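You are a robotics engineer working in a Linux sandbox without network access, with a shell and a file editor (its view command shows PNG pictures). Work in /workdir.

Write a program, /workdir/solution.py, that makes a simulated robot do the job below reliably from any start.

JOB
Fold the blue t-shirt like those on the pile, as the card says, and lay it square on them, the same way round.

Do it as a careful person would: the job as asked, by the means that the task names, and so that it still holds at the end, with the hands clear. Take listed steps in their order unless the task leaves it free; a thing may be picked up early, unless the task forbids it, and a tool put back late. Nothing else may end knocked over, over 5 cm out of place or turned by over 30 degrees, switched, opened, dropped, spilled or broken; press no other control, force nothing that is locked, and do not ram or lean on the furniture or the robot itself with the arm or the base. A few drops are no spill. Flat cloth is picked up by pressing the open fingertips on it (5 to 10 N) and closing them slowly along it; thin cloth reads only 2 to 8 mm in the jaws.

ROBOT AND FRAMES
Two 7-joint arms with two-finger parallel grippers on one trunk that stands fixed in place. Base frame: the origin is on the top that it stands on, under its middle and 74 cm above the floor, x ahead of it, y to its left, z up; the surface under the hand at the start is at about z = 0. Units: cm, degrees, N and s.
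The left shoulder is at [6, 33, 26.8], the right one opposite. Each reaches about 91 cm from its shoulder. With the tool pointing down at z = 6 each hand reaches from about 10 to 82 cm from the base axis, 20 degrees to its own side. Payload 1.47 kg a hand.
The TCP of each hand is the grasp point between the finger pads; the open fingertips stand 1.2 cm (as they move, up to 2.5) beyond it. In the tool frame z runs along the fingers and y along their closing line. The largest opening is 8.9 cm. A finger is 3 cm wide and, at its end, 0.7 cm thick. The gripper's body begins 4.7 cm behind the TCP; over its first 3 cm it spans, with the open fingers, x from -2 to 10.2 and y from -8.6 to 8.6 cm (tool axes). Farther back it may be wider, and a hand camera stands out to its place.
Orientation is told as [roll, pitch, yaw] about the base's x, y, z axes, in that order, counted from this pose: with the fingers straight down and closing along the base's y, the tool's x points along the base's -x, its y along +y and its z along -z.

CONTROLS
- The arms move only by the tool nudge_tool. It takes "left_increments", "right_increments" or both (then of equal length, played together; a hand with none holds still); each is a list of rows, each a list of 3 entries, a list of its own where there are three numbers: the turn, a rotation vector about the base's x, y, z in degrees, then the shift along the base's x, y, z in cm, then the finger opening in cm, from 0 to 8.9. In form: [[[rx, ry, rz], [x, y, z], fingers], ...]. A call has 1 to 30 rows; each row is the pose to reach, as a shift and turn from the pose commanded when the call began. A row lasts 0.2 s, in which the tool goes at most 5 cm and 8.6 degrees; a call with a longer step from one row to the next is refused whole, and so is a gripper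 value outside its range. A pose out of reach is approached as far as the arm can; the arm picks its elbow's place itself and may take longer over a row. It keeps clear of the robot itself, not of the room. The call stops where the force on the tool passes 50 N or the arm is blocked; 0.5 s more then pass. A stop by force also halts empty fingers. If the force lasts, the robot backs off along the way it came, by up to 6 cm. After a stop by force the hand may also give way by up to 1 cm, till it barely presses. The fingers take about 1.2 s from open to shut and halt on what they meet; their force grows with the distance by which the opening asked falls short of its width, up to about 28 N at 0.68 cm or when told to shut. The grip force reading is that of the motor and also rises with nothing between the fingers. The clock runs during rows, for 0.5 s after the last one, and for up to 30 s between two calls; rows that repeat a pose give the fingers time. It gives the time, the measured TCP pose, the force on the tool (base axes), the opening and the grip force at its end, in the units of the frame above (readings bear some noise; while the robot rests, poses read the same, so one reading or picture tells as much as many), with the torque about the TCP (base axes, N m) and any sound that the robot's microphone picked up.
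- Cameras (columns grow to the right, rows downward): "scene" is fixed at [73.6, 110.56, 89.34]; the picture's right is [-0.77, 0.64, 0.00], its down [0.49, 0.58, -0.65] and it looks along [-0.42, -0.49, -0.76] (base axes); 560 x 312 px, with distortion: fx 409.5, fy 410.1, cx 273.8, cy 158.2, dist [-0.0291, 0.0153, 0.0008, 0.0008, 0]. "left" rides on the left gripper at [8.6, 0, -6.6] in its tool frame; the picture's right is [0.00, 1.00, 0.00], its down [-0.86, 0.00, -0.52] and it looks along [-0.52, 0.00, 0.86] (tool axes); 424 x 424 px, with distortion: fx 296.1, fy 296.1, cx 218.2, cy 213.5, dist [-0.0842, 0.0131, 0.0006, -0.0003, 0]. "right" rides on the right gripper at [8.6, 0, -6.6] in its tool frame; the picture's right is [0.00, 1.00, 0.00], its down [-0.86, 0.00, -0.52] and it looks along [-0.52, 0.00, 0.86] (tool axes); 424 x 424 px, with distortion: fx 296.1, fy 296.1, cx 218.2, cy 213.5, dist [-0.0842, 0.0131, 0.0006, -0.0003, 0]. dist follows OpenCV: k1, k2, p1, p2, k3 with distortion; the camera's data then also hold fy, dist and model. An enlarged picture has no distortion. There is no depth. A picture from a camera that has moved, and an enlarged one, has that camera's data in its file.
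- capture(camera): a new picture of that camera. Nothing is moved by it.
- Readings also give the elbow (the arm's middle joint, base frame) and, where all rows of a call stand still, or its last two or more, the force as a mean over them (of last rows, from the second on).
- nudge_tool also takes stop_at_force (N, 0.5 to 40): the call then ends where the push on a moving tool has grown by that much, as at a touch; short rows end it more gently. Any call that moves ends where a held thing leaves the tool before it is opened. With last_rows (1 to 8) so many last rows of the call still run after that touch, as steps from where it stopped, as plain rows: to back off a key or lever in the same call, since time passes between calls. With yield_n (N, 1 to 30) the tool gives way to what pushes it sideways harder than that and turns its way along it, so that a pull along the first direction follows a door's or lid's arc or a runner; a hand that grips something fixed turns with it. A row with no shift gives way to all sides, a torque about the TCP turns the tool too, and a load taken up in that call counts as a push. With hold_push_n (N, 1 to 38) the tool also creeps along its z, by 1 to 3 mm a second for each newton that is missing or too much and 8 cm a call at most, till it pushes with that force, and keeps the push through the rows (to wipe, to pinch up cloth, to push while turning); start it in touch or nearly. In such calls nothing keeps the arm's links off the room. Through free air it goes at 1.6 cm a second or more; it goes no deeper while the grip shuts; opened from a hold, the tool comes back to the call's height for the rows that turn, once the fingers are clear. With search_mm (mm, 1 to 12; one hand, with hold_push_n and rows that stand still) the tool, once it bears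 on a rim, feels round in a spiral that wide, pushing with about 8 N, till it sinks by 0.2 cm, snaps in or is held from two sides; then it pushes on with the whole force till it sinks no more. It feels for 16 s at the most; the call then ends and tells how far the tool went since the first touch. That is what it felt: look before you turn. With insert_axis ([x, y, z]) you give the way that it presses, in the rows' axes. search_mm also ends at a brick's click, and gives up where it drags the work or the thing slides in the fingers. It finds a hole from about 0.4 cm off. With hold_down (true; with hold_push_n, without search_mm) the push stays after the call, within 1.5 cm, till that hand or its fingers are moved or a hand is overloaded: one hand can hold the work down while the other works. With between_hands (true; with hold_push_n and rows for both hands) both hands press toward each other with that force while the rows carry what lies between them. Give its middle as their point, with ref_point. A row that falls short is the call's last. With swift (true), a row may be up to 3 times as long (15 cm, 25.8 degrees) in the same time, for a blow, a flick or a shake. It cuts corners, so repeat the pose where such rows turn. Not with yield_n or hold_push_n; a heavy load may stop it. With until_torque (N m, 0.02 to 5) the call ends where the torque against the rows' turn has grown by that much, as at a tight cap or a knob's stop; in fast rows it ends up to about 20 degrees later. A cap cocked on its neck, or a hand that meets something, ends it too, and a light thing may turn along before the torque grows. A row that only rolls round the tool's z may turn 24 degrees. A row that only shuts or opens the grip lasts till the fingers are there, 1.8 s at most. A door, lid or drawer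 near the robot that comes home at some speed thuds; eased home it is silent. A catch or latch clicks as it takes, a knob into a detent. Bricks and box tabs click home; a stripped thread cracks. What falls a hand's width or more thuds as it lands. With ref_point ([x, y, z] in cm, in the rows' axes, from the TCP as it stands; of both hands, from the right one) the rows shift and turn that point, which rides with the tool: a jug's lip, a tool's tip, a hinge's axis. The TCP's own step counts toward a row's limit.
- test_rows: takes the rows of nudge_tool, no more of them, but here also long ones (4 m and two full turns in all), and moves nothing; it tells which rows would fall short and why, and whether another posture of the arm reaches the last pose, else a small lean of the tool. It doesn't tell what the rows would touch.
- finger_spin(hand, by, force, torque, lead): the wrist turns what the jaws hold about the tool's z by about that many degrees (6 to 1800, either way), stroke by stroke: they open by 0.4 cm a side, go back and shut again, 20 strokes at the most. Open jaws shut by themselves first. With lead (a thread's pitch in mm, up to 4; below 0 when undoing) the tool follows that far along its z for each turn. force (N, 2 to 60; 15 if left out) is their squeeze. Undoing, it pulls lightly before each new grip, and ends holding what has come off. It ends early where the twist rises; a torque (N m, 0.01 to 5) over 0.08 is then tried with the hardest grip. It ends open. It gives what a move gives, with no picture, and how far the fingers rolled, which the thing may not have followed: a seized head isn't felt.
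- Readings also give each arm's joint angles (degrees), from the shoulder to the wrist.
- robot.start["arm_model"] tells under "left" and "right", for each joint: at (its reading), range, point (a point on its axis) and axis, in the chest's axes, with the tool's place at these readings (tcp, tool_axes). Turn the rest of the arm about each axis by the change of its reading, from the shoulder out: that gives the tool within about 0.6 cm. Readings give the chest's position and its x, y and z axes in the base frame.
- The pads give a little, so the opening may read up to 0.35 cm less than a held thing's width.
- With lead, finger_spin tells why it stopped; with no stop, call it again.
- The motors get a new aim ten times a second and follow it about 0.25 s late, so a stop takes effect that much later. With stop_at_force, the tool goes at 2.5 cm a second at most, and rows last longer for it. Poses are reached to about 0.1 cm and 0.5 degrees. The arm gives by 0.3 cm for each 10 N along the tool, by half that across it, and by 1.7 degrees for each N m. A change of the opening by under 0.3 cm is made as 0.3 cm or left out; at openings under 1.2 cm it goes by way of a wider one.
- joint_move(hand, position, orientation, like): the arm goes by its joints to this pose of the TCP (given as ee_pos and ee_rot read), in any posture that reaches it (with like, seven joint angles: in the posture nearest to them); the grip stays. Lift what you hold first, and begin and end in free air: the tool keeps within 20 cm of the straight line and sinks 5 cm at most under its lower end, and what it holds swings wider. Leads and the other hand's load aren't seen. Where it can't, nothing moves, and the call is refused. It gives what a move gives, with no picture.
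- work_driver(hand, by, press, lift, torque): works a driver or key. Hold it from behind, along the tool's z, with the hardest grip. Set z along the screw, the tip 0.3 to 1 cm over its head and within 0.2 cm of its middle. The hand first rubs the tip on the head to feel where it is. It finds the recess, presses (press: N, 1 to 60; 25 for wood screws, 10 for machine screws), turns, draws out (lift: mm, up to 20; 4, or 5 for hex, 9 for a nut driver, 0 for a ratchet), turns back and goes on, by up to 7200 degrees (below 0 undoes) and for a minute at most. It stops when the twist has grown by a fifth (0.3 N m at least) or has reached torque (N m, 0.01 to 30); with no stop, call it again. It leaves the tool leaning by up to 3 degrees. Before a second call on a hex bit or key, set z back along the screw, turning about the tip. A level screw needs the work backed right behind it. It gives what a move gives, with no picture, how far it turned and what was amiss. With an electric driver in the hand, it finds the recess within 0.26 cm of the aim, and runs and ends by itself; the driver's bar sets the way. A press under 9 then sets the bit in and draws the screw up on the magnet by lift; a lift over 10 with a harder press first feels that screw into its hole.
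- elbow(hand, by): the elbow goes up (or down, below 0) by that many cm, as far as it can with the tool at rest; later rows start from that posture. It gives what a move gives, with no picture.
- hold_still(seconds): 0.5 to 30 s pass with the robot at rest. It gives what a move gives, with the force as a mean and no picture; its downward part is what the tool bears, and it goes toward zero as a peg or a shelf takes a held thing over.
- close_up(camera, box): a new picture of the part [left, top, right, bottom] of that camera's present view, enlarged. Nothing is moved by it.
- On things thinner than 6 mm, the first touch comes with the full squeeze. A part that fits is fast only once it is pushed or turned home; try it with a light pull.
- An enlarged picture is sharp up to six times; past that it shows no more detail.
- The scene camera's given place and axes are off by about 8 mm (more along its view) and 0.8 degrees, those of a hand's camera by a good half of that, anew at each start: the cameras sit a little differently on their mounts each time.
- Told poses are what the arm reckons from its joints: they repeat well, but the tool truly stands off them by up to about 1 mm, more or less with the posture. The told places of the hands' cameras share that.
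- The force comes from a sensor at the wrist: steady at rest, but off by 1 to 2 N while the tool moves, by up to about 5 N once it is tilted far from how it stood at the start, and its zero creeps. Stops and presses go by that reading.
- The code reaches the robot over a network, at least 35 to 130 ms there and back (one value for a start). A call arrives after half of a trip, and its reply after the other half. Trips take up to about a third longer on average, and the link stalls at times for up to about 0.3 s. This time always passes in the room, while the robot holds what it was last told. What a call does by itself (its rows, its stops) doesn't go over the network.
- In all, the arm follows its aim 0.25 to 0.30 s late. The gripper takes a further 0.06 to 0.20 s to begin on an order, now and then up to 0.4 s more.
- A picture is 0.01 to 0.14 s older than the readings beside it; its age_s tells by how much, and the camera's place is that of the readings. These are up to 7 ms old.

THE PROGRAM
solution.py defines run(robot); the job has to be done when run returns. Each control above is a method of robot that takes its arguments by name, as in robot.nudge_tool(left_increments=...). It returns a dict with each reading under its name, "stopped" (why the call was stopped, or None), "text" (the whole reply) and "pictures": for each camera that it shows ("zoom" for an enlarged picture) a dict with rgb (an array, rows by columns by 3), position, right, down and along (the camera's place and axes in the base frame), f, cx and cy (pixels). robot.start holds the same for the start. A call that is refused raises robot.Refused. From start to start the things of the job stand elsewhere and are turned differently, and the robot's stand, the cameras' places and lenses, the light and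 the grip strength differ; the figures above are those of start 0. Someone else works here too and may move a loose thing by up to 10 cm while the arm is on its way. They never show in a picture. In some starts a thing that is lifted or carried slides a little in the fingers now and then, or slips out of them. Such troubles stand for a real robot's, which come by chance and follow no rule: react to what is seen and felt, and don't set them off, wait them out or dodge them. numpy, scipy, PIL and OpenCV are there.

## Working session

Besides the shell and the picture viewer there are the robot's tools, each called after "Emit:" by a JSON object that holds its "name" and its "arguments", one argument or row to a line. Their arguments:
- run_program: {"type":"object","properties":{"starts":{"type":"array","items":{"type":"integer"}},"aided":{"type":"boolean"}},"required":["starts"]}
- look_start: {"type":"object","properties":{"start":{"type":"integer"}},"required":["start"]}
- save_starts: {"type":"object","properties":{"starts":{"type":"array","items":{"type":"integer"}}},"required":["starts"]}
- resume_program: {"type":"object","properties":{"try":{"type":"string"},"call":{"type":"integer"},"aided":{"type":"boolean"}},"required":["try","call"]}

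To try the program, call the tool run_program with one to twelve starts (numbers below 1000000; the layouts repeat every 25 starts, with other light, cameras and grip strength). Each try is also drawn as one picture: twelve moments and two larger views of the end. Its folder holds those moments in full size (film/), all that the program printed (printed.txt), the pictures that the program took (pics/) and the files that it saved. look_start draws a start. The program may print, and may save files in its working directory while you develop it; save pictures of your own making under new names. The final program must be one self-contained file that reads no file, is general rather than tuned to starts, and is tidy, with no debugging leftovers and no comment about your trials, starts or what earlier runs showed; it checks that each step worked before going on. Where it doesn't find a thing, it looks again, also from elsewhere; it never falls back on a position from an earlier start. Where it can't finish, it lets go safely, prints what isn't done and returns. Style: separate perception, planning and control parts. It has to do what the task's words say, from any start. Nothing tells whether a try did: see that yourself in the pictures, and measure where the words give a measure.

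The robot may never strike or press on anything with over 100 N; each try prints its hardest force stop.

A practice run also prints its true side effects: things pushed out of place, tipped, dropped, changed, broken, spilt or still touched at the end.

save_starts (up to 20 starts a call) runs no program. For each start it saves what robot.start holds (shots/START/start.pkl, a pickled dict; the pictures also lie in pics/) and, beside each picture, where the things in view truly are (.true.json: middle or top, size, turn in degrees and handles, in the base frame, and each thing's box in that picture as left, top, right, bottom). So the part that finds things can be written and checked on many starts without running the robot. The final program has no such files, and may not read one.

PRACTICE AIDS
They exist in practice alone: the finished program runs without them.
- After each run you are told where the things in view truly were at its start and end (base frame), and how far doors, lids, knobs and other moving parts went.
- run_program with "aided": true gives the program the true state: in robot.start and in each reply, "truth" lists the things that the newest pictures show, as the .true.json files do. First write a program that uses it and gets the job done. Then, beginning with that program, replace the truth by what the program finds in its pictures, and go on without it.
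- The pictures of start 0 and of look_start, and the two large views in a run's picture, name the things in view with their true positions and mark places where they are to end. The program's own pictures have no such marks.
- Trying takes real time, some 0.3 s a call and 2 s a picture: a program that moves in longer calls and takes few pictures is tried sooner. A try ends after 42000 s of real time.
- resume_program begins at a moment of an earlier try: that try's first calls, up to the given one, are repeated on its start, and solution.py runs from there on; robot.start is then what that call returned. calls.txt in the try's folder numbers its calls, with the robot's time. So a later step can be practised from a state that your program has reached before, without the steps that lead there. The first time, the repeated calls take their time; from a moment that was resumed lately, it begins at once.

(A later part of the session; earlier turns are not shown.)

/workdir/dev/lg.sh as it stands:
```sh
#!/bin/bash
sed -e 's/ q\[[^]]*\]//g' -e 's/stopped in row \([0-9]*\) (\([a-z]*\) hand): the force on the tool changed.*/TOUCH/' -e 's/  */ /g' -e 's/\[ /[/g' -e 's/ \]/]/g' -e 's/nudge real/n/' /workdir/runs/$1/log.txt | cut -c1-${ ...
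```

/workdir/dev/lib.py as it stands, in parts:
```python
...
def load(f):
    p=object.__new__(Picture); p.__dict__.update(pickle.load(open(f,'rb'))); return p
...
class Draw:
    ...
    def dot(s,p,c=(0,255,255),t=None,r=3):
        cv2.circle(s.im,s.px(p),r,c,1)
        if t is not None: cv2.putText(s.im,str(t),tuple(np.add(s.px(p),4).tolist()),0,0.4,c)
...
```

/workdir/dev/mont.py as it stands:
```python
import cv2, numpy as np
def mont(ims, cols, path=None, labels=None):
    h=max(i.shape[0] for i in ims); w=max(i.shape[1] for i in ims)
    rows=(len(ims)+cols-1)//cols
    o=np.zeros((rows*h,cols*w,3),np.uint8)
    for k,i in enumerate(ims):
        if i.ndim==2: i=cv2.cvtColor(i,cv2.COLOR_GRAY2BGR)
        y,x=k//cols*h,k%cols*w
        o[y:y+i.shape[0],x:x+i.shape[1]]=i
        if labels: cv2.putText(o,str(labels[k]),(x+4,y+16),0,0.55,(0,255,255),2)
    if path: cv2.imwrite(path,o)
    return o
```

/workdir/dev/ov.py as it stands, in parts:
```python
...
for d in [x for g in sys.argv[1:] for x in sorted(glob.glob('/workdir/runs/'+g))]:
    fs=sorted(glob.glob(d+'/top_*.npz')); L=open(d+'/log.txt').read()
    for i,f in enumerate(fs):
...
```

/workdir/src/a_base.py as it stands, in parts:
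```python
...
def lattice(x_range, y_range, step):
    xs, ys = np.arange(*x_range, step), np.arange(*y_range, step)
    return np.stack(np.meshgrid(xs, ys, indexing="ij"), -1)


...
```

View /workdir/v/a.png

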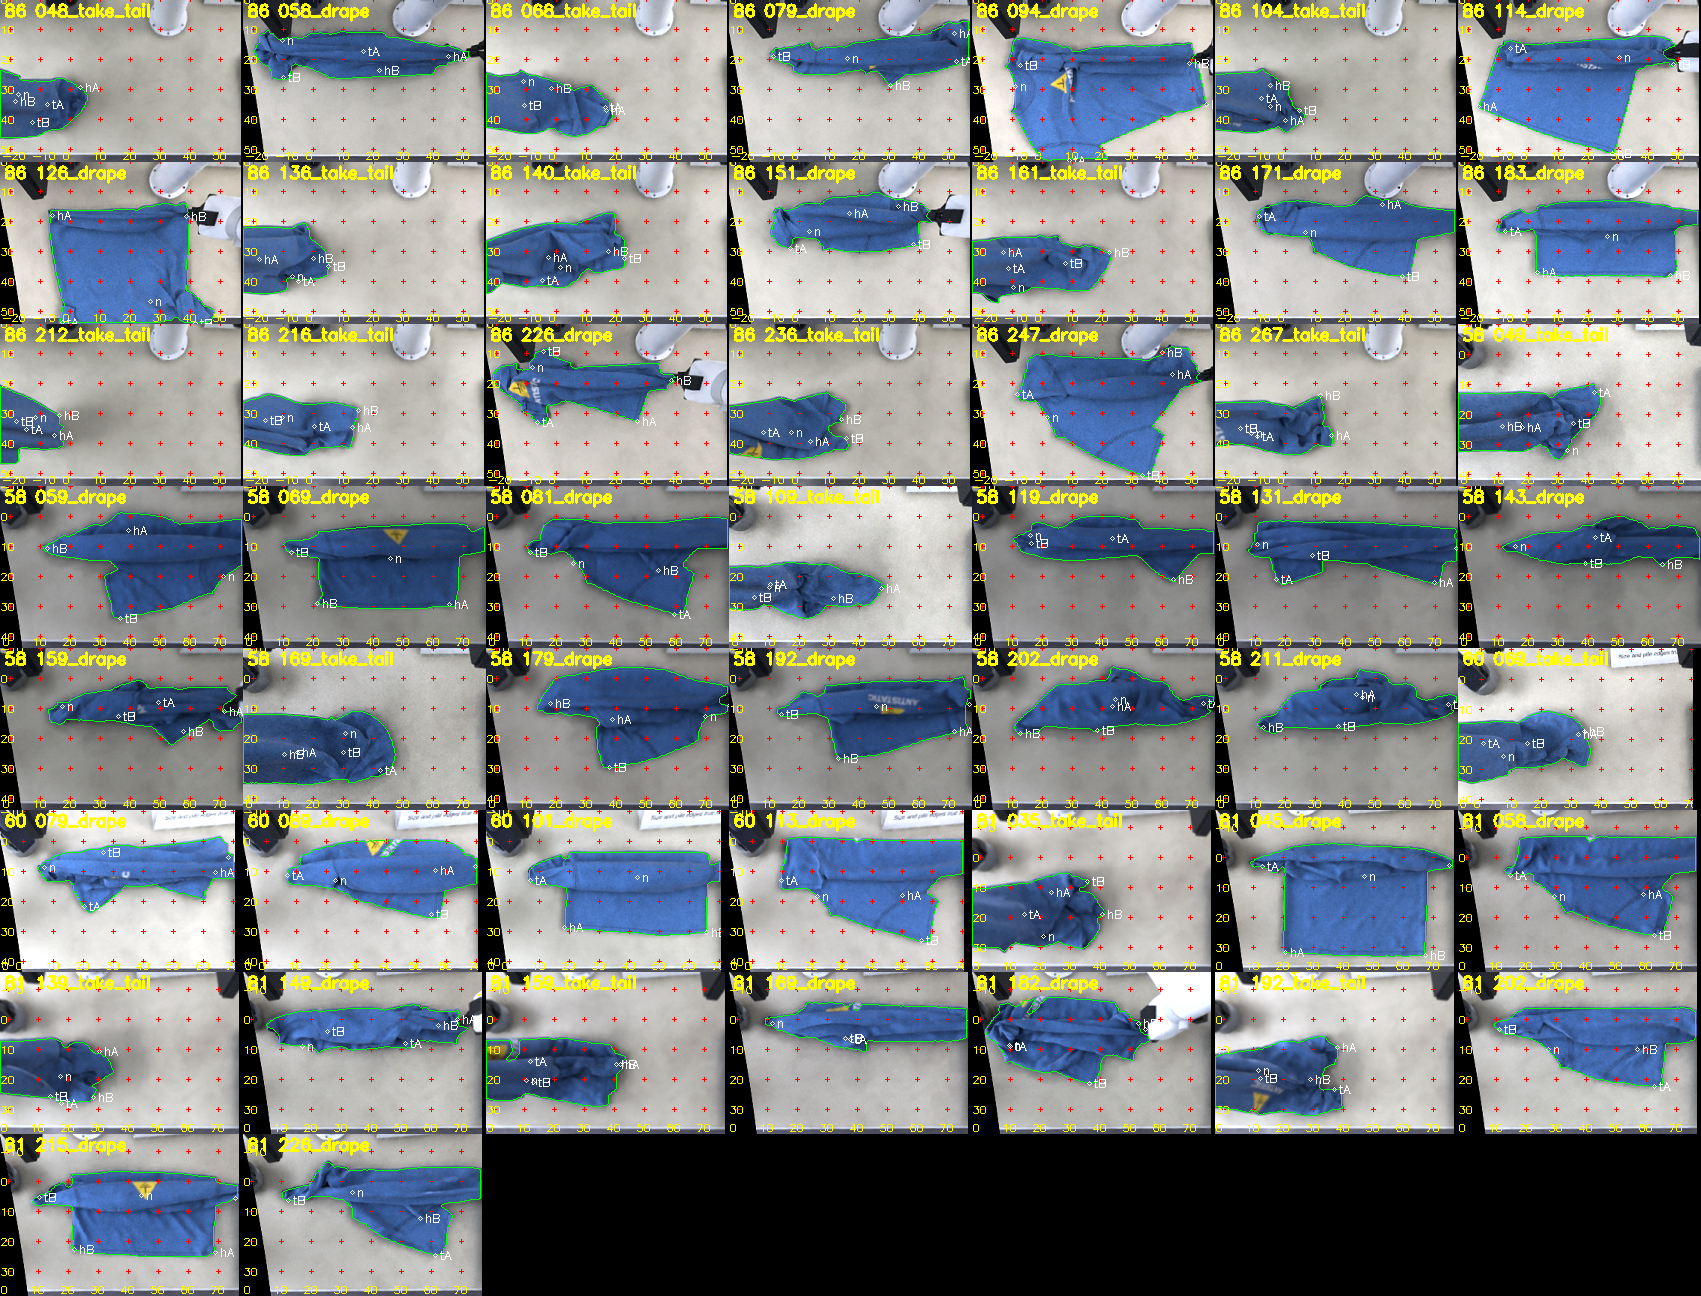

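```bash
cd /workdir/dev; cat > /tmp/y.py <<'E'
from lib import *
import types
ims=[];names=[]
for d in sorted(glob.glob('/workdir/runs/03[124]_*')):
    fs=sorted(glob.glob(d+'/top_*.npz'))
    log=open(d+'/log.txt').read()
    for a,f in zip(fs,fs[1:]):
        if 'drape' in a and 'lay' in f:
            z=np.load(f); v=types.SimpleNamespace(rgb=z['rgb'].astype(float),STEP=0.25); h,w=v.rgb.shape[:2]
            v.xy=lattice((0,h*.25),(0,w*.25),.25)+z['o']
            y=z['P'][0][1]
            m=z['mask']; v.rgb=np.clip(v.rgb*190/np.median(v.rgb[m,2]),0,255)
            D=Draw(v,(y-28,y+6),1.3)
            for p,t in zip(z['P'],['hA','hB','tB','tA','n']): D.dot(p,(255,255,255),t,2)
            n=int(os.path.basename(f)[4:7])
            os_=re.findall(r'#(\d+) nudge.*?\| l .*? o(\S+) ',log)
            o=[x for k,x in os_ if n+3<int(k)<n+9]
            ims.append(D.im); names.append(d.split('/')[-1].replace('_start','/')[1:]+' '+o[0]+' '+o[-1] if o else d[-5:])
mont(ims,8,'/workdir/v/a.png',names)
E
PYTHONPATH=.:$PYTHONPATH python /tmp/y.py
```

```text
(no output)
```

View /workdir/v/a.png

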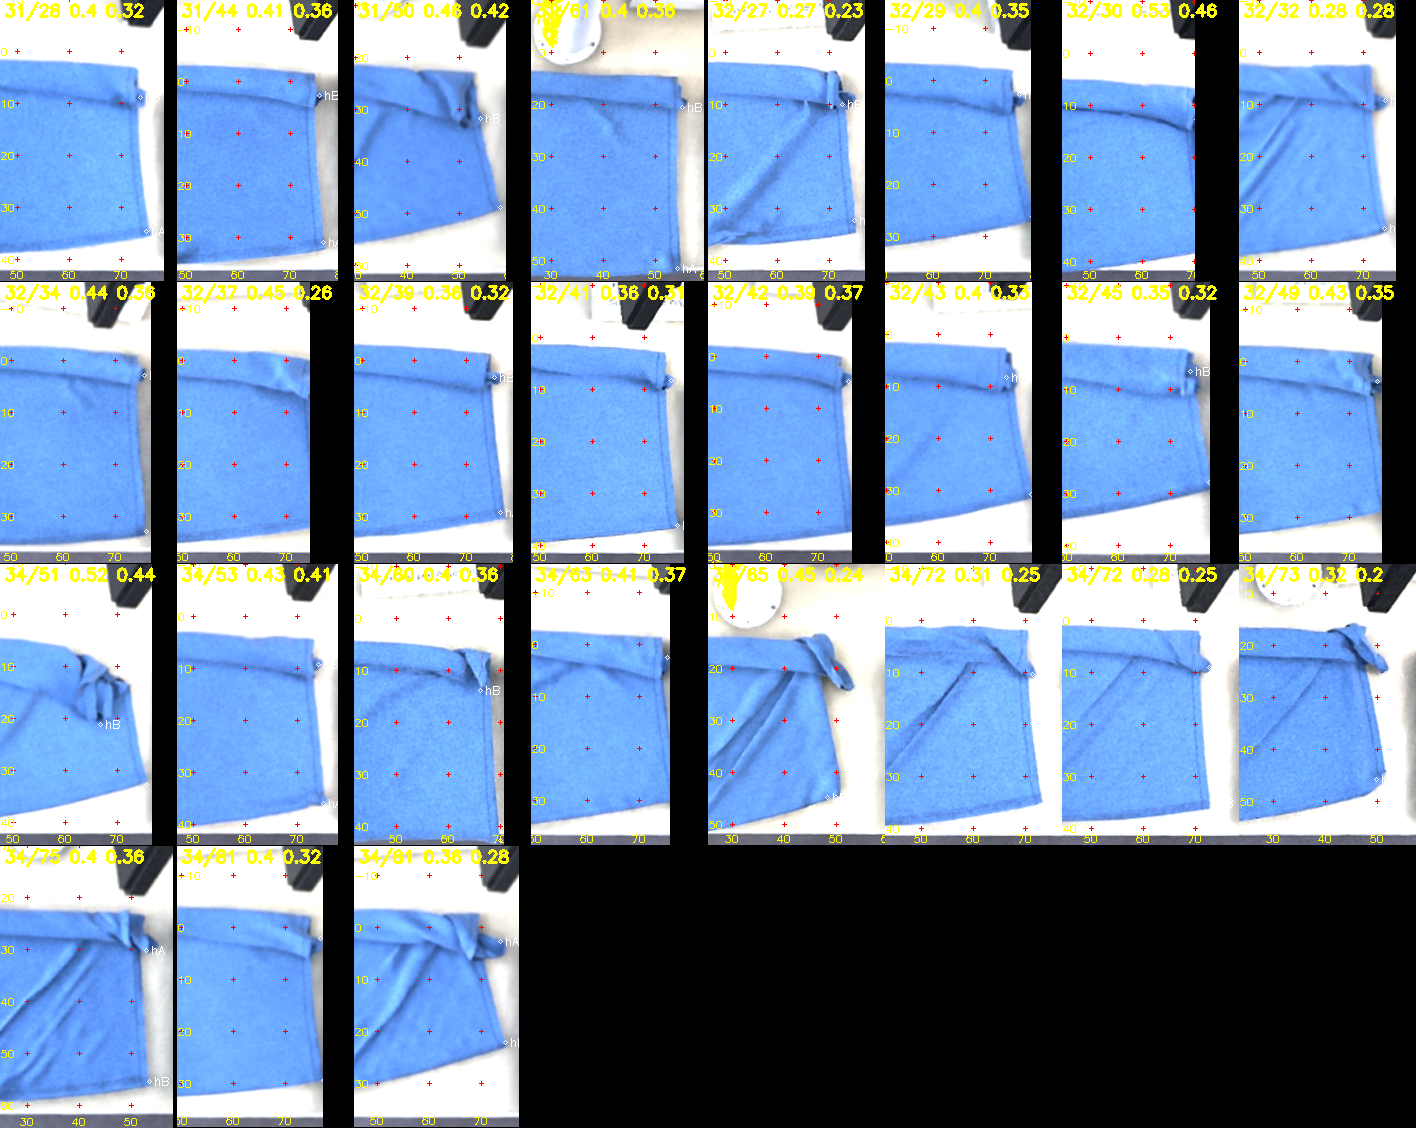

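```bash
cd /workdir; for r in 034_start58 034_start60 034_start72 032_start43 031_start50; do echo == $r; dev/lg.sh $r 210 | grep -v 'pic ' | grep -B7 -m1 '^!!' ; done
```

```text
== 034_start58
>> pinch (r:Aim([24.1 39.8 0.] y136))
#82 n 91 t=227.8 | r [24.1 39.9 2.2] F[-0.3 0.6 -0.3] o3.46 
#83 n 35 t=229.8 | r [24.2 39.9 0.2] F[-0.1 0.8 1.1] o3.49 TOUCH
#84 n 126 t=235.7 | r [24.1 39.9 0.3] F[-0.5 1.1 4.] o0.48 
>> spread ()
#85 n 67 t=239.8 | l [44.8 70.3 56.] F[0.4 0.3 -1.4] o0.26 | r [44.9 20.8 55.7] F[-0.1 0.8 -1.2] o0.38 
#86 n 51 t=243.7 | l [45. 77.2 55.9] F[1.1 -0.3 -3.5] o0.26 | r [44.9 13.7 56.2] F[-0.2 0.4 0.3] o0.0 TOUCH
!! spread Trouble('the shirt slipped out while it was spread')
== 034_start60
#45 n 9 t=100.6 | r [33. 33.4 2.2] F[0. 0. 0.1] o3.99 
#46 n 30 t=102.3 | r [33.2 33.3 0.6] F[0. 0. 1.9] o3.99 TOUCH
#47 n 111 t=108.3 | r [33.1 33.3 0.6] F[-0.8 -0.1 4.1] o0.4 
>> take_by_side ()
>> take_tail ()
#48 n 32 t=110.3 | r [27.4 36.1 21.8] F[-0.2 -0.1 -0.7] o0.4 
#49 n 49 t=113.7 | l [2.9 69.5 46.] F[-0.1 -0.2 0.1] o8.84 | r [22.2 38.8 74.9] F[-0.6 0.1 0.] o0.0 stopped in row 14 (right hand): the held thing left the tool; the commanded pose is now the measured one
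!! take_tail Trouble('stopped in row 14 (right hand): the held thing left the tool; the commanded pose is now the measured one')
== 034_start72
#128 n 17 t=353.6 | l [23. 72.2 0.2] F[0.1 0.7 1.4] o3.47 TOUCH
#129 n 26 t=355.4 | r [29.6 14.5 0.2] F[-0.1 0.6 1.4] o3.47 TOUCH
#130 n 111 t=361.2 | l [23.1 72.3 0.2] F[0.4 0.5 3.] o0.25 | r [29.6 14.4 0.2] F[-0.6 -0.1 5.2] o0.56 
#131 n 49 t=364.1 | l [18.9 72.1 43.8] F[0.5 0.4 -0.1] o0.25 | r [25.6 14.3 43.8] F[0.3 0.6 -1.7] o0.56 
>> spread (58.2)
#132 n 46 t=367.3 | l [44.3 74.6 56.] F[1.3 1.5 1.2] o0.25 | r [44.2 16.5 56.] F[0.4 0.6 -1.3] o0.56 
#133 n 33 t=369.6 | l [44.2 77.9 55.8] F[1.3 2.1 0.3] o0.25 | r [44.2 13. 56.] F[0.6 0.3 -0.4] o0.0 TOUCH
!! spread Trouble('the shirt slipped out while it was spread')
== 032_start43
>> pinch (l:Aim([4.7 11.8 0.] y0) r:Aim([29.2 11.5 0.] y0) 0.2)
#108 n 9 t=307.6 | l [4.7 11.8 2.2] F[0.2 1.1 0.9] o3.76 | r [29.1 11.5 2.3] F[0.3 0.3 -0.4] o3.83 
#109 n 36 t=309.8 | l [4.8 11.7 0.4] F[-0.4 0.6 3.7] o3.76 TOUCH
#110 n 37 t=311.6 | r [29.2 11.6 0.4] F[0.1 -0.3 2.2] o3.83 TOUCH
#111 n 132 t=317.5 | l [4.9 11.6 0.4] F[-0.4 1.4 7.] o0.73 | r [29.2 11.8 0.4] F[-0.8 0.1 9.8] o0.59 
 = folding_line <[20.1 -0.3] 2.9 >
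#112 n 30 t=318.9 | l [4.4 11.6 5.9] F[-0.6 0.4 0.2] o0.0 | r [29.5 11.4 5.8] F[-0.2 0.8 -0.8] o0.49 stopped in row 4 (left hand): the held thing left the tool; the commanded pose is now the measured one
!! fold_across Trouble('stopped in row 4 (left hand): the held thing left the tool; the commanded pose is now the measured one')
== 031_start50
#130 n 10 t=374.2 | l [41.2 53.9 0.2] F[0.4 0.2 2.4] o3.46 TOUCH
#131 n 18 t=376.0 | r [49.7 -4.1 0.2] F[0.1 0.1 1.9] o3.46 TOUCH
#132 n 84 t=381.8 | l [41.3 53.9 0.2] F[0.3 0.1 4.4] o0.46 | r [49.8 -4. 0.3] F[0.2 0.1 3.4] o0.46 
#133 n 41 t=384.6 | l [37.1 53.8 43.7] F[0.1 -0.4 -0.8] o0.46 | r [45.6 -4.1 43.7] F[-0. 0.5 -0.7] o0.42 
>> spread (58.5)
#134 n 32 t=387.4 | l [64. 55.8 56.1] F[-0.3 0.4 -1.3] o0.42 | r [63.9 -2.6 56.] F[0.4 0.4 -0.7] o0.42 
#135 n 20 t=389.3 | l [64.1 57.9 55.8] F[-0.2 0.7 -1.9] o0.42 | r [64. -5.1 56.1] F[0. -0.5 0.] o0.0 TOUCH
!! spread Trouble('the shirt slipped out while it was spread')
```

```bash
cd /workdir; for r in runs/031_* runs/032_* runs/034_start{51,53,63,81}; do r=${r#runs/}; echo -n "$r: "; dev/lg.sh $r 200 | awk '/>> lay_out/{exit} {print}' | grep -E '= spread|find_hem|find_shoulder|>> tip_out|!! attempt|>> take_tail' | cut -c1-15 | tr '\n' ';' | sed -e 's/>> //g' -e 's/ = spread//g' -e 's/ = find_//g'; dev/lg.sh $r 200 | grep -m1 '^!!' | cut -c1-90 | tr '\n' ' '; echo; done; cat dev/sh.py dev/lib.py dev/ed.py; cat dev/mock.py | head -80
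```

```text
031_start28: take_tail (); 74.2; 68.1;hem (<[; 74.8;shoulde; 63.1;!! finish_parcel Trouble('the shirt is not folded neatly and to size') 
031_start44: take_tail (); 65.6; 69.3;hem (<[; 75.9;shoulde; 63.9;
031_start50: take_tail (); 72.0; 53.1;take_tail (); 63.8; 40.9;take_tail (); 67.4;hem (<[; 75.5;shoulde; 60.8;!! spread Trouble('the shirt slipped out while it was spread') 
031_start61: take_tail (); 71.6; 70.0;hem (<[; 73.4;shoulde; 64.6;
032_start27: take_tail (); 66.3;hem (<[; 76.2;shoulde; 63.9;!! turn_round Trouble('the left hand has no room to look') 
032_start29: take_tail (); 66.3;hem (<[; 74.0;shoulde; 63.4;!! check_stack Trouble('the shirt does not lie square on the pile') 
032_start30: take_tail (); 67.0;hem (<[; 76.8;shoulde; 63.4;!! check_stack Trouble('the shirt does not lie square on the pile') 
032_start32: take_tail (); 59.9;take_tail (); 72.1; 67.3;hem (<[; 76.2;shoulde; 63.0;!! lay_out Trouble('the shirt does not lie open') 
032_start34: take_tail (); 65.0;hem (<[; 78.2;shoulde; 65.3;
032_start37: take_tail (); 72.1; 69.0;hem (<[; 73.4;shoulde; 64.2;!! check_stack Trouble('the shirt does not lie square on the pile') 
032_start39: take_tail (); 69.4;hem (<[; 76.4;shoulde; 63.8;
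032_start41: take_tail (); 67.3; 63.8;hem (<[; 74.9;shoulde; 64.6;
032_start42: take_tail (); 63.9;hem (<[; 79.3;shoulde; 64.0;
032_start43: take_tail (); 71.2;hem (<[; 77.5;shoulde; 64.1;!! fold_across Trouble('stopped in row 4 (left hand): the held thing left the tool; the co 
032_start45: take_tail (); 76.3; 69.6;hem (<[; 75.1;shoulde; 63.8;!! check_stack Trouble('the shirt does not lie square on the pile') 
032_start49: take_tail (); 65.0; 66.9;hem (<[; 76.0;shoulde; 62.8;!! turn_round Trouble('the folded shirt does not show its front') 
034_start51: take_tail (); 63.0;hem (<[; 70.7;shoulde; 59.4;
034_start53: take_tail (); 66.3; 68.1;hem (<[; 72.4;shoulde; 63.1;
034_start63: take_tail (); 74.3; 66.4;hem (<[; 71.7;shoulde; 62.6;
034_start81: take_tail (); 64.8;hem (<[; 77.6;shoulde; 64.3;!! finish_parcel Trouble('the shirt is not folded neatly and to size') 
from lib import *
import types
def outline_of(f):
    z=np.load(f); v=object.__new__(TopView); v.rgb=z['rgb'].astype(np.float32); h,w=v.rgb.shape[:2]
    v.xy=lattice((0,h*.25),(0,w*.25),.25)+z['o']; v.rgb=balanced(v.rgb); return v.cloth(),z['P']
if __name__=='__main__':
  ims=[];names=[]
  for f in [x for g in sys.argv[1:] for x in sorted(glob.glob('/workdir/runs/'+g+'/top_*drape.npz'))]:
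    o,P=outline_of(f); c=max(o.corners(),key=lambda c:c.origin[0]-0.1*c.width); tip=c.origin
    seam = SLEEVE_TIP - SHOULDER
    ring = tip + np.linalg.norm(seam) * heading(np.arange(-75.0, -135.0, -0.5)).T
    turn = Placement([0, 0], bearing(tip - ring[(o.depth(ring) > 0).argmax()]) - bearing(seam))
    s = Placement(tip - turn.outer(SLEEVE_TIP), turn.angle)
    marks = np.concatenate([along(SHOULDER_LINE[:2])[::-1] * [-1, 1], along(SHOULDER_LINE)])
    d=o.depth(s.outer(marks)); print(f[14:],round(s.angle),round(c.width),d.min().round(1),d.max().round(1),'neck',s.inner(P[4,:2]),'tB',s.inner(P[2,:2]),bool(find_shoulder(o,tip)),bool(find_hem(o,o.view.xy[-1,0,0]-24)))
    if not find_hem(o,o.view.xy[-1,0,0]-24):
        y=o.view.xy[0,0,1]; D=Draw(o.view,(y+21,y+111),1.5); D.outline(o); D.line(s.outer(marks)); D.dot(s.outer(SHOULDER_GRIP)); ims.append(D.im); names.append(f[14:-4])
  mont(ims,3,'/workdir/v/a.png',names)
import glob,pickle,sys,json,re,os
for _f in sorted(glob.glob('/workdir/src/[a-e]_*.py')): exec(compile(open(_f).read(),_f,'exec'))
from mont import mont
np.set_printoptions(precision=1,suppress=True,linewidth=200)
def load(f):
    p=object.__new__(Picture); p.__dict__.update(pickle.load(open(f,'rb'))); return p
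def bgr(p): return np.ascontiguousarray(p.rgb[...,::-1])
def shoulders(ang): return {'left':spin(-ang).apply([6,33,26.8]),'right':spin(-ang).apply([6,-33,26.8])}
def loadpng(f,ang=0):
    d=json.load(open(f[:-4]+'.json')); d['rgb']=cv2.imread(f)[...,::-1]; return Picture(d,spin(-ang))
class Draw:
    def __init__(s,view,yr,k=1.25,gain=1.4):
        j0,j1=[int((y-view.xy[0,0,1])/view.STEP) for y in yr]; j0=max(j0,0); s.j=(j0,j1); s.k=k; s.view=view
        s.o=view.xy[0,j0]; s.im=cv2.resize(np.clip(view.rgb[:,j0:j1,::-1]*gain,0,255).astype(np.uint8),None,fx=k,fy=k,interpolation=cv2.INTER_CUBIC)
        for x in range(-20,70,10):
            for y in range(-60,120,10): cv2.drawMarker(s.im,s.px([x,y]),(0,0,255),0,4); cv2.putText(s.im,str(y),(s.px([x,y])[0]-8,s.im.shape[0]-3),0,0.35,(0,255,255))
            cv2.putText(s.im,str(x),(0,s.px([x,0])[1]+4),0,0.35,(0,255,255))
    def px(s,p): q=(np.asarray(p)[:2]-s.o)/s.view.STEP*s.k; return int(round(q[1])),int(round(q[0]))
    def outline(s,o,c=(0,255,0)):
        m=cv2.resize(o.mask[:,s.j[0]:s.j[1]].astype(np.uint8),s.im.shape[1::-1],interpolation=cv2.INTER_NEAREST)
        cv2.drawContours(s.im,cv2.findContours(m,0,1)[0],-1,c,1)
    def dot(s,p,c=(0,255,255),t=None,r=3):
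        cv2.circle(s.im,s.px(p),r,c,1)
        if t is not None: cv2.putText(s.im,str(t),tuple(np.add(s.px(p),4).tolist()),0,0.4,c)
    def line(s,P,c=(255,0,255)): cv2.polylines(s.im,[np.array([s.px(p) for p in P])],False,c,1)
import os
os.chdir('/workdir')
def sub(f,a,b,n=1):
    s=open(f).read(); assert s.count(a)>=1,(f,a); open(f,'w').write(s.replace(a,b) if n==0 else s.replace(a,b,n))
def between(f,a,b,new):
    s=open(f).read(); i=s.index(a); j=s.index(b,i) if b else len(s); open(f,'w').write(s[:i]+new+s[j:])
A,B,C,D,E=['src/'+x for x in('a_base.py','b_sight.py','c_plan.py','d_control.py','e_job.py')]
import os,sys,shutil,pickle,json,glob
shutil.rmtree('/tmp/mock',ignore_errors=True); os.makedirs('/tmp/mock'); os.chdir('/tmp/mock')
exec(compile(open('/workdir/solution.py').read(),'/workdir/solution.py','exec'))
START=int(sys.argv[1]) if len(sys.argv)>1 else 13
def png(f,a):
    d=json.load(open(f[:-4]+'.json')); d['rgb']=cv2.imread(f)[...,::-1]; return Picture(d,a.to_base.inv())
class R:
    class Refused(Exception): pass
    def __init__(s): s.start=pickle.load(open(f'/workdir/shots/{START}/start.pkl','rb')); s.s=dict(s.start,text='',stopped=None)
    def joint_move(s,hand,position,orientation,like): s.s=dict(s.s); s.s[hand+'_ee_pos']=position; s.s[hand+'_ee_rot']=orientation; return s.s
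    def hold_still(s,seconds): return s.s
    def nudge_tool(s,**k):
        s.s=dict(s.s); s.s['stopped']=None
        for h in HANDS:
            rows=k.get(h+'_increments')
            if not rows: continue
            P=np.array([[0,0,0]]+[r[1] for r in rows]); Q=Rotation.from_rotvec([[0,0,0]]+[r[0] for r in rows],degrees=True)
            assert np.linalg.norm(np.diff(P,axis=0),axis=1).max()<=5 and np.degrees((Q[1:]*Q[:-1].inv()).magnitude()).max()<=8.6
            r=rows[-1]
            if 'stop_at_force' in k: r=rows[min(len(rows)//2,13)]; s.s['stopped']='touch'
            s.s[h+'_ee_pos']=list(np.add(s.s[h+'_ee_pos'],r[1])); s.s[h+'_opening']=max(r[2],0.82)
            s.s[h+'_ee_rot']=list((Rotation.from_rotvec(r[0],degrees=True)*Rotation.from_euler('xyz',s.s[h+'_ee_rot'],degrees=True)).as_euler('xyz',degrees=True))
            n=len(rows)
        s.s['clock']=round(s.s['clock']+0.2*n+0.6,1); return s.s
PICS=sorted(glob.glob(f'/workdir/keep/p{START}/*_left.png'))[1:]
def inpoly(p,q):
    r=np.zeros(len(q),bool)
    for a,b in zip(p,np.roll(p,1,0)): r^=((a[1]>q[:,1])!=(b[1]>q[:,1]))&(q[:,0]<(b[0]-a[0])*(q[:,1]-a[1])/(b[1]-a[1]+1e-9)+a[0])
    return r
class Fake:
    def __init__(s,polys,mark=None): s.polys=polys; s.mark=mark
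    def colours(s,P):
        xy=P[...,:2].reshape(-1,2); rgb=np.zeros((len(xy),3),np.float32)+[170,160,150]
        for p in s.polys: rgb[inpoly(p,xy)]=[40,70,130]
        for m in s.mark or []:
            q=m.inner(xy); rgb[np.linalg.norm(q,axis=1)<2.8]=[200,170,30]; rgb[(abs(q[:,0]-6)<1)&(abs(q[:,1])<6)]=[200,200,200]
        return rgb.reshape(P.shape)
def rect(p,h): return p.outer(np.array(h)*[[1,1],[1,-1],[-1,-1],[-1,1]])
cnt={}
def pic(a,cam):
    st=DEV['step']; cnt[st]=n=cnt.get(st,0)+1
    if st=='survey': return png(PICS[n-1],a)
    s=J.site; b=s.bed
    if st=='slide_pile' and n%2==0: s.pile=GOAL[0]
    if st=='push_pile_home': s.pile=s.home
    polys=[rect(s.pile,PILE_HALF)]; marks=[Placement(s.pile.outer(PRINT_ON_PILE),s.pile.angle)]
    half=SHOULDER_LINE.tolist()+[[27.5,28],[23,27],[23.4,66.7]]
    if st in('open_out','take_end','take_tail'): polys+=[b.outer([[0,20],[10,30],[0,45],[-10,30]])]
    if st=='drape' and n==1: polys+=[b.outer([[-12,8],[20,15],[20,58],[-12,68]])]
    if st=='drape' and n>1: polys+=[Placement(b.outer([0,22]),49).outer(half[:-1]+[[-10,10],[-7.7,0]])]
    if st=='lay_out':
        polys+=[b.outer(half+[[-14,66.7],[-14,3.3],[-7.6,0]])]
        if cam!='scene' and n<=2: marks+=[Placement(b.outer([0,18]),90)]
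    if st=='fold_outer_sleeve' and n==1: polys+=[b.outer(half[:5]+[[20,8],[14,14],[14,66.7],[-14,66.7],[-14,3.3],[-7.6,0]])]
    if st=='fold_outer_sleeve' and n>1: polys+=[b.outer(half[:5]+[[14,66.7],[-14,66.7],[-14,3.3],[-7.6,0]])]
    if st in('turn_round','finish_parcel'):
        p=Placement(b.outer([0,45]),-90) if st=='finish_parcel' else s.stand
        polys+=[rect(p,[18,14])]; marks+=[Placement(p.outer([0,0]),p.angle)]
    return Fake(polys,marks)
Arms.picture=pic
GOAL=[None]; _sp=Job.slide_pile
def sp(j,g): GOAL[0]=g; cnt['slide_pile']=0; _sp(j,g)
Job.slide_pile=sp
_init=Job.__init__
def init(j,r):
    global J; _init(j,r); J=j
Job.__init__=init
run(R())
```

```bash
cd /workdir; cat > /tmp/y.py <<'E'
import glob,re,numpy as np
def P(l):
    r={}
    for h,p,f,o in re.findall(r'\| (\w) \[([^]]*)\] F\[([^]]*)\] o(\S+)',l): r[h]=(np.array(p.split(),float),np.array(f.split(),float),float(o))
    return r
for d in sorted(glob.glob('runs/03[124]_*')):
    L=open(d+'/log.txt').read().split('\n')
    for i,l in enumerate(L):
        if l.startswith('>> spread'):
            j=i+1; C=[]
            while L[j].startswith('#'): C.append(L[j]); j+=1
            if not(L[j].startswith('!!') or L[j+1].startswith('>> lay') or L[j+2].startswith('>> lay')): continue
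            nx=[x for x in L[j:j+8] if x.startswith('#')][:1]
            out=''
            for c in C[-2:]+nx:
                p=P(c)
                if len(p)==2: out+=' | %.1f H%.1f W%.1f o%.2f %.2f'%(np.linalg.norm(p['l'][0]-p['r'][0]),(p['r'][1][1]-p['l'][1][1])/2,p['r'][1][2]+p['l'][1][2],p['l'][2],p['r'][2])
            m=re.search(r'stopped in row (\d+) \((\w+) hand\).{0,80}',C[-1])
            print(d[6:].replace('_start','/'),l[9:].ljust(7),out,m.group(0)[15:].replace('the force on the tool','')[:50] if m else '')
E
python /tmp/y.py; sed -n 84,88p runs/034_start58/calls.txt | cut -c1-400
```

```text
31/28  ()      | 48.7 H0.9 W0.3 o0.49 0.36 | 63.1 H2.4 W0.6 o0.49 0.36 | 62.2 H0.8 W-0.5 o0.43 0.36 17 (left hand):  changed by as much as was asked; 
31/28  (58.6)  | 58.7 H0.9 W0.3 o0.36 0.40 | 62.9 H2.5 W0.2 o0.36 0.40 | 61.9 H0.3 W-0.2 o0.32 0.40 7 (left hand):  changed by as much as was asked; t
31/44  ()      | 49.8 H-0.5 W-2.8 o0.28 0.28 | 63.9 H1.1 W-4.2 o0.28 0.28 | 62.9 H0.8 W0.1 o0.28 0.28 17 (right hand):  changed by as much as was asked;
31/44  (57.4)  | 57.4 H-0.3 W-4.6 o0.41 0.43 | 62.4 H1.5 W-4.1 o0.41 0.43 | 61.3 H0.6 W0.3 o0.36 0.43 7 (right hand):  changed by as much as was asked; 
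31/50  ()      | 46.9 H0.1 W-1.7 o0.34 0.30 | 60.8 H1.4 W-1.5 o0.34 0.30 | 59.8 H0.8 W-0.7 o0.34 0.30 16 (right hand):  changed by as much as was asked;
31/50  (58.5)  | 58.4 H0.0 W-2.0 o0.42 0.42 | 63.0 H-0.6 W-1.9 o0.42 0.00 7 (left hand):  changed by as much as was asked; t
31/61  ()      | 50.3 H0.4 W-1.6 o0.25 0.36 | 64.6 H1.7 W-1.4 o0.25 0.36 | 63.1 H0.7 W0.0 o0.25 0.36 17 (right hand):  changed by as much as was asked;
31/61  (58.9)  | 58.8 H0.6 W-1.8 o0.36 0.40 | 62.4 H1.8 W-1.3 o0.36 0.40 | 61.5 H0.4 W0.0 o0.36 0.40 6 (left hand):  changed by as much as was asked; t
32/27  ()      | 48.5 H0.1 W-2.6 o0.30 0.27 | 63.9 H1.2 W-1.7 o0.30 0.27 | 63.1 H0.6 W-0.8 o0.30 0.27 18 (left hand):  changed by as much as was asked; 
32/27  (57.5)  | 57.5 H0.1 W-1.4 o0.23 0.27 | 63.2 H2.0 W-2.1 o0.23 0.27 | 61.6 H-0.2 W-1.0 o0.23 0.27 8 (right hand):  changed by as much as was asked; 
32/29  ()      | 49.0 H0.0 W-1.4 o0.35 0.45 | 63.4 H1.6 W-2.0 o0.35 0.45 | 62.4 H1.4 W0.5 o0.35 0.40 17 (left hand):  changed by as much as was asked; 
32/29  (59.8)  | 59.8 H-0.1 W-1.1 o0.40 0.45 | 63.4 H1.7 W-1.5 o0.40 0.45 | 62.5 H1.4 W0.5 o0.35 0.45 6 (right hand):  changed by as much as was asked; 
32/30  ()      | 49.0 H1.5 W-0.1 o0.30 0.42 | 63.4 H2.6 W0.4 o0.30 0.42 | 62.5 H0.7 W-1.2 o0.30 0.42 17 (left hand):  changed by as much as was asked; 
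32/30  (56.1)  | 56.2 H1.3 W0.0 o0.49 0.42 | 60.3 H3.1 W0.2 o0.49 0.42 | 59.3 H0.2 W-1.4 o0.46 0.42 6 (right hand):  changed by as much as was asked; 
32/32  ()      | 49.7 H0.4 W-2.3 o0.40 0.36 | 63.0 H2.4 W-2.5 o0.40 0.36 | 62.1 H0.6 W-0.7 o0.40 0.36 16 (left hand):  changed by as much as was asked; 
32/32  (59.2)  | 59.1 H0.6 W-2.6 o0.28 0.40 | 64.7 H2.5 W-2.4 o0.28 0.40 | 63.4 H0.9 W-0.5 o0.28 0.40 8 (right hand):  changed by as much as was asked; 
32/34  ()      | 50.6 H0.2 W-1.2 o0.24 0.40 | 65.3 H1.9 W-1.3 o0.24 0.40 | 63.1 H1.1 W-0.3 o0.24 0.40 17 (left hand):  changed by as much as was asked; 
32/34  (58.6)  | 58.6 H0.1 W-1.0 o0.40 0.44 | 62.8 H2.0 W-1.0 o0.40 0.44 | 61.7 H1.1 W-1.0 o0.36 0.44 6 (left hand):  changed by as much as was asked; t
32/37  ()      | 49.5 H0.7 W-0.8 o0.32 0.45 | 64.2 H2.0 W-0.9 o0.32 0.45 | 63.1 H1.1 W-0.4 o0.29 0.45 17 (right hand):  changed by as much as was asked;
32/37  (56.3)  | 56.3 H1.1 W0.1 o0.26 0.35 | 60.0 H2.3 W-0.6 o0.26 0.35 | 59.2 H1.0 W-0.1 o0.26 0.35 6 (left hand):  changed by as much as was asked; t
32/39  ()      | 49.0 H0.1 W-1.8 o0.24 0.27 | 63.8 H1.8 W-1.5 o0.24 0.27 | 62.9 H0.9 W-0.7 o0.24 0.27 17 (right hand):  changed by as much as was asked;
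32/39  (59.3)  | 59.2 H0.0 W-1.6 o0.36 0.36 | 63.8 H1.9 W-1.3 o0.36 0.36 | 62.9 H0.9 W-0.4 o0.32 0.36 7 (left hand):  changed by as much as was asked; t
32/41  ()      | 50.8 H0.6 W-2.4 o0.36 0.41 | 64.6 H1.6 W-2.1 o0.36 0.41 | 63.0 H0.2 W-1.1 o0.36 0.41 16 (right hand):  changed by as much as was asked;
32/41  (58.7)  | 58.8 H0.9 W-2.2 o0.31 0.41 | 62.0 H2.4 W-2.3 o0.31 0.41 | 61.1 H0.8 W-0.7 o0.31 0.41 6 (right hand):  changed by as much as was asked; 
32/42  ()      | 51.1 H-1.4 W-0.5 o0.23 0.28 | 64.0 H0.1 W0.4 o0.23 0.28 | 62.9 H0.6 W-1.7 o0.23 0.32 15 (right hand):  changed by as much as was asked;
32/42  (58.4)  | 58.5 H-0.8 W-0.3 o0.37 0.48 | 62.2 H0.3 W-0.2 o0.37 0.48 | 61.1 H0.2 W-1.1 o0.37 0.48 6 (right hand):  changed by as much as was asked; 
32/43  ()      | 48.3 H-0.2 W-0.8 o0.26 0.40 | 64.1 H1.6 W-1.0 o0.26 0.40 | 63.1 H0.7 W-0.3 o0.23 0.40 18 (right hand):  changed by as much as was asked;
32/43  (58.8)  | 58.8 H0.2 W-1.0 o0.36 0.36 | 63.9 H2.0 W-1.1 o0.36 0.36 | 62.9 H0.9 W0.3 o0.33 0.36 8 (right hand):  changed by as much as was asked; 
32/45  ()      | 49.1 H-0.1 W-2.2 o0.29 0.35 | 63.8 H1.5 W-1.8 o0.29 0.35 | 62.9 H0.7 W-0.2 o0.29 0.35 18 (right hand):  changed by as much as was asked;
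32/45  (58.8)  | 58.7 H0.2 W-1.3 o0.32 0.35 | 63.4 H1.5 W-1.5 o0.32 0.35 | 62.4 H0.2 W0.0 o0.32 0.35 7 (left hand):  changed by as much as was asked; t
32/49  ()      | 48.6 H0.8 W-1.0 o0.35 0.41 | 62.8 H1.9 W-1.0 o0.35 0.41 | 62.0 H1.4 W-0.9 o0.35 0.41 17 (left hand):  changed by as much as was asked; 
32/49  (58.8)  | 58.8 H0.8 W-1.2 o0.41 0.41 | 61.7 H1.9 W-0.4 o0.41 0.41 | 60.6 H0.9 W-1.0 o0.35 0.41 5 (right hand):  changed by as much as was asked; 
34/51  ()      | 44.8 H0.2 W-1.0 o0.32 0.40 | 59.3 H1.1 W-0.8 o0.32 0.40 | 58.4 H0.3 W-0.2 o0.32 0.40 17 (right hand):  changed by as much as was asked;
34/51  (58.5)  | 58.5 H0.1 W-1.2 o0.48 0.32 | 63.2 H1.4 W-1.4 o0.48 0.32 | 62.2 H0.1 W0.2 o0.44 0.32 7 (right hand):  changed by as much as was asked; 
34/53  ()      | 48.7 H0.5 W-1.5 o0.31 0.24 | 63.1 H1.8 W-1.1 o0.31 0.24 | 62.1 H0.7 W-0.2 o0.29 0.24 17 (left hand):  changed by as much as was asked; 
34/53  (58.9)  | 58.9 H0.6 W-1.5 o0.41 0.48 | 62.7 H2.0 W-1.0 o0.41 0.48 | 61.8 H0.8 W0.3 o0.41 0.48 6 (right hand):  changed by as much as was asked; 
34/58  ()      | 49.5 H0.2 W-2.6 o0.26 0.38 | 63.5 H0.3 W-3.2 o0.26 0.00 16 (right hand):  changed by as much as was asked;
34/60  ()      | 50.8 H-0.5 W-0.9 o0.23 0.26 | 62.6 H0.6 W-0.8 o0.23 0.26 | 61.6 H0.2 W0.1 o0.23 0.26 14 (left hand):  changed by as much as was asked; 
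34/60  (57.6)  | 57.8 H-0.1 W-1.7 o0.40 0.36 | 62.0 H1.4 W-1.5 o0.40 0.36 | 61.0 H0.2 W-0.1 o0.36 0.36 7 (right hand):  changed by as much as was asked; 
34/63  ()      | 48.6 H0.2 W-1.1 o0.37 0.30 | 62.6 H1.2 W-1.1 o0.37 0.30 | 61.6 H0.5 W-0.6 o0.37 0.30 16 (left hand):  changed by as much as was asked; 
34/63  (58.0)  | 58.0 H0.2 W-1.2 o0.37 0.41 | 61.4 H1.9 W-1.7 o0.37 0.41 | 60.6 H-0.1 W0.3 o0.37 0.44 6 (left hand):  changed by as much as was asked; t
34/65  ()      | 48.5 H0.7 W-1.4 o0.32 0.45 | 61.9 H1.9 W-0.2 o0.32 0.45 | 61.0 H1.1 W-0.4 o0.32 0.45 16 (left hand):  changed by as much as was asked; 
34/65  (55.6)  | 55.6 H0.7 W-0.6 o0.24 0.35 | 61.7 H2.1 W-0.2 o0.24 0.35 | 59.7 H0.4 W-0.8 o0.24 0.35 8 (right hand):  changed by as much as was asked; 
34/65  (57.9)  | 57.9 H0.9 W-0.5 o0.24 0.35 | 64.4 H2.4 W-0.5 o0.24 0.35 | 61.8 H0.6 W-0.1 o0.24 0.35 9 (right hand):  changed by as much as was asked; 
34/65  (59.1)  | 59.1 H0.7 W-0.7 o0.24 0.45 | 65.8 H2.0 W-0.4 o0.24 0.45 | 63.2 H0.7 W-0.6 o0.24 0.45 9 (left hand):  changed by as much as was asked; t
34/72  ()      | 48.6 H-0.7 W0.4 o0.25 0.40 | 62.0 H0.2 W0.2 o0.25 0.40 | 60.8 H0.9 W-1.8 o0.25 0.40 16 (right hand):  changed by as much as was asked;
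34/72  (58.0)  | 58.0 H-0.4 W0.5 o0.28 0.43 | 63.8 H1.1 W-0.9 o0.28 0.43 | 62.0 H0.7 W-1.1 o0.25 0.43 8 (right hand):  changed by as much as was asked; 
34/72  (57.0)  | 56.9 H-0.5 W0.2 o0.28 0.37 | 61.9 H1.1 W0.6 o0.28 0.37 | 61.1 H0.8 W-1.6 o0.25 0.37 7 (left hand):  changed by as much as was asked; t
34/72  (58.2)  | 58.1 H-0.5 W-0.1 o0.25 0.56 | 64.9 H-0.9 W-0.1 o0.25 0.00 9 (right hand):  changed by as much as was asked; 
34/72  ()      | 50.2 H-1.1 W0.6 o0.25 0.37 | 62.4 H-0.2 W0.0 o0.25 0.37 | 61.6 H0.4 W-1.2 o0.25 0.37 14 (right hand):  changed by as much as was asked;
34/72  (58.1)  | 58.1 H-0.8 W0.3 o0.25 0.40 | 61.9 H0.5 W0.3 o0.25 0.40 | 61.0 H0.2 W-1.1 o0.25 0.40 6 (right hand):  changed by as much as was asked; 
34/72  (59.6)  | 59.6 H-0.6 W0.3 o0.40 0.43 | 61.8 H1.0 W0.7 o0.40 0.43 | 60.9 H0.5 W-1.3 o0.37 0.43 4 (right hand):  changed by as much as was asked; 
34/73  ()      | 48.9 H0.0 W-1.6 o0.35 0.32 | 61.7 H1.0 W-1.1 o0.35 0.32 | 60.8 H0.1 W-1.2 o0.35 0.32 15 (right hand):  changed by as much as was asked;
34/73  (56.9)  | 57.0 H-0.2 W-1.3 o0.20 0.41 | 63.0 H1.6 W-1.6 o0.20 0.41 | 61.0 H-0.3 W0.2 o0.20 0.41 9 (right hand):  changed by as much as was asked; 
34/73  (56.3)  | 56.4 H0.0 W-2.0 o0.35 0.32 | 62.7 H1.7 W-1.7 o0.35 0.32 | 60.4 H-0.3 W-0.8 o0.35 0.32 9 (left hand):  changed by as much as was asked; t
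34/73  (58.1)  | 58.2 H0.1 W-1.1 o0.23 0.20 | 64.6 H1.4 W-0.9 o0.23 0.20 | 62.3 H0.1 W-0.1 o0.23 0.20 9 (right hand):  changed by as much as was asked; 
34/75  ()      | 49.8 H0.7 W0.0 o0.28 0.32 | 64.1 H2.2 W0.4 o0.28 0.32 | 63.1 H0.9 W-0.2 o0.28 0.32 17 (right hand):  changed by as much as was asked;
34/75  (58.8)  | 58.9 H0.8 W-0.3 o0.40 0.44 | 64.2 H2.1 W0.1 o0.40 0.40 | 62.9 H0.7 W0.1 o0.36 0.40 8 (right hand):  changed by as much as was asked; 
34/75  (60.7)  | 60.8 H1.2 W0.0 o0.40 0.32 | 63.0 H2.5 W0.3 o0.40 0.32 | 62.1 H1.1 W0.0 o0.40 0.32 5 (left hand):  changed by as much as was asked; t
34/81  ()      | 49.4 H0.8 W-0.6 o0.28 0.40 | 64.3 H2.5 W0.8 o0.28 0.40 | 63.2 H0.9 W-0.3 o0.28 0.40 17 (right hand):  changed by as much as was asked;
34/81  (58.2)  | 58.3 H0.8 W0.4 o0.32 0.44 | 61.8 H2.3 W0.8 o0.32 0.44 | 60.9 H0.6 W-0.5 o0.32 0.44 6 (left hand):  changed by as much as was asked; t
34/81  ()      | 45.8 H0.8 W0.1 o0.40 0.32 | 61.2 H2.8 W0.8 o0.40 0.32 | 60.2 H1.6 W-0.7 o0.40 0.32 18 (left hand):  changed by as much as was asked; 
34/81  (57.0)  | 57.1 H1.3 W0.3 o0.28 0.32 | 63.1 H2.8 W0.0 o0.28 0.32 | 61.2 H1.1 W-0.6 o0.28 0.32 8 (right hand):  changed by as much as was asked; 
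34/81  (56.2)  | 56.2 H1.0 W0.6 o0.36 0.44 | 61.8 H2.6 W0.5 o0.36 0.44 | 60.2 H1.2 W-0.6 o0.32 0.44 8 (left hand):  changed by as much as was asked; t
34/81  (57.1)  | 57.1 H1.1 W0.3 o0.32 0.40 | 62.6 H2.3 W0.5 o0.32 0.40 | 61.1 H0.7 W-0.5 o0.32 0.40 8 (left hand):  changed by as much as was asked; t
34/81  (55.4)  | 55.4 H1.1 W0.6 o0.32 0.36 | 61.6 H2.4 W0.6 o0.32 0.36 | 59.5 H0.7 W-0.6 o0.32 0.36 8 (left hand):  changed by as much as was asked; t
84 235.7 s nudge_tool
85 239.8 s nudge_tool
86 243.7 s nudge_tool
87 247.6 s nudge_tool
88 254.2 s nudge_tool
```

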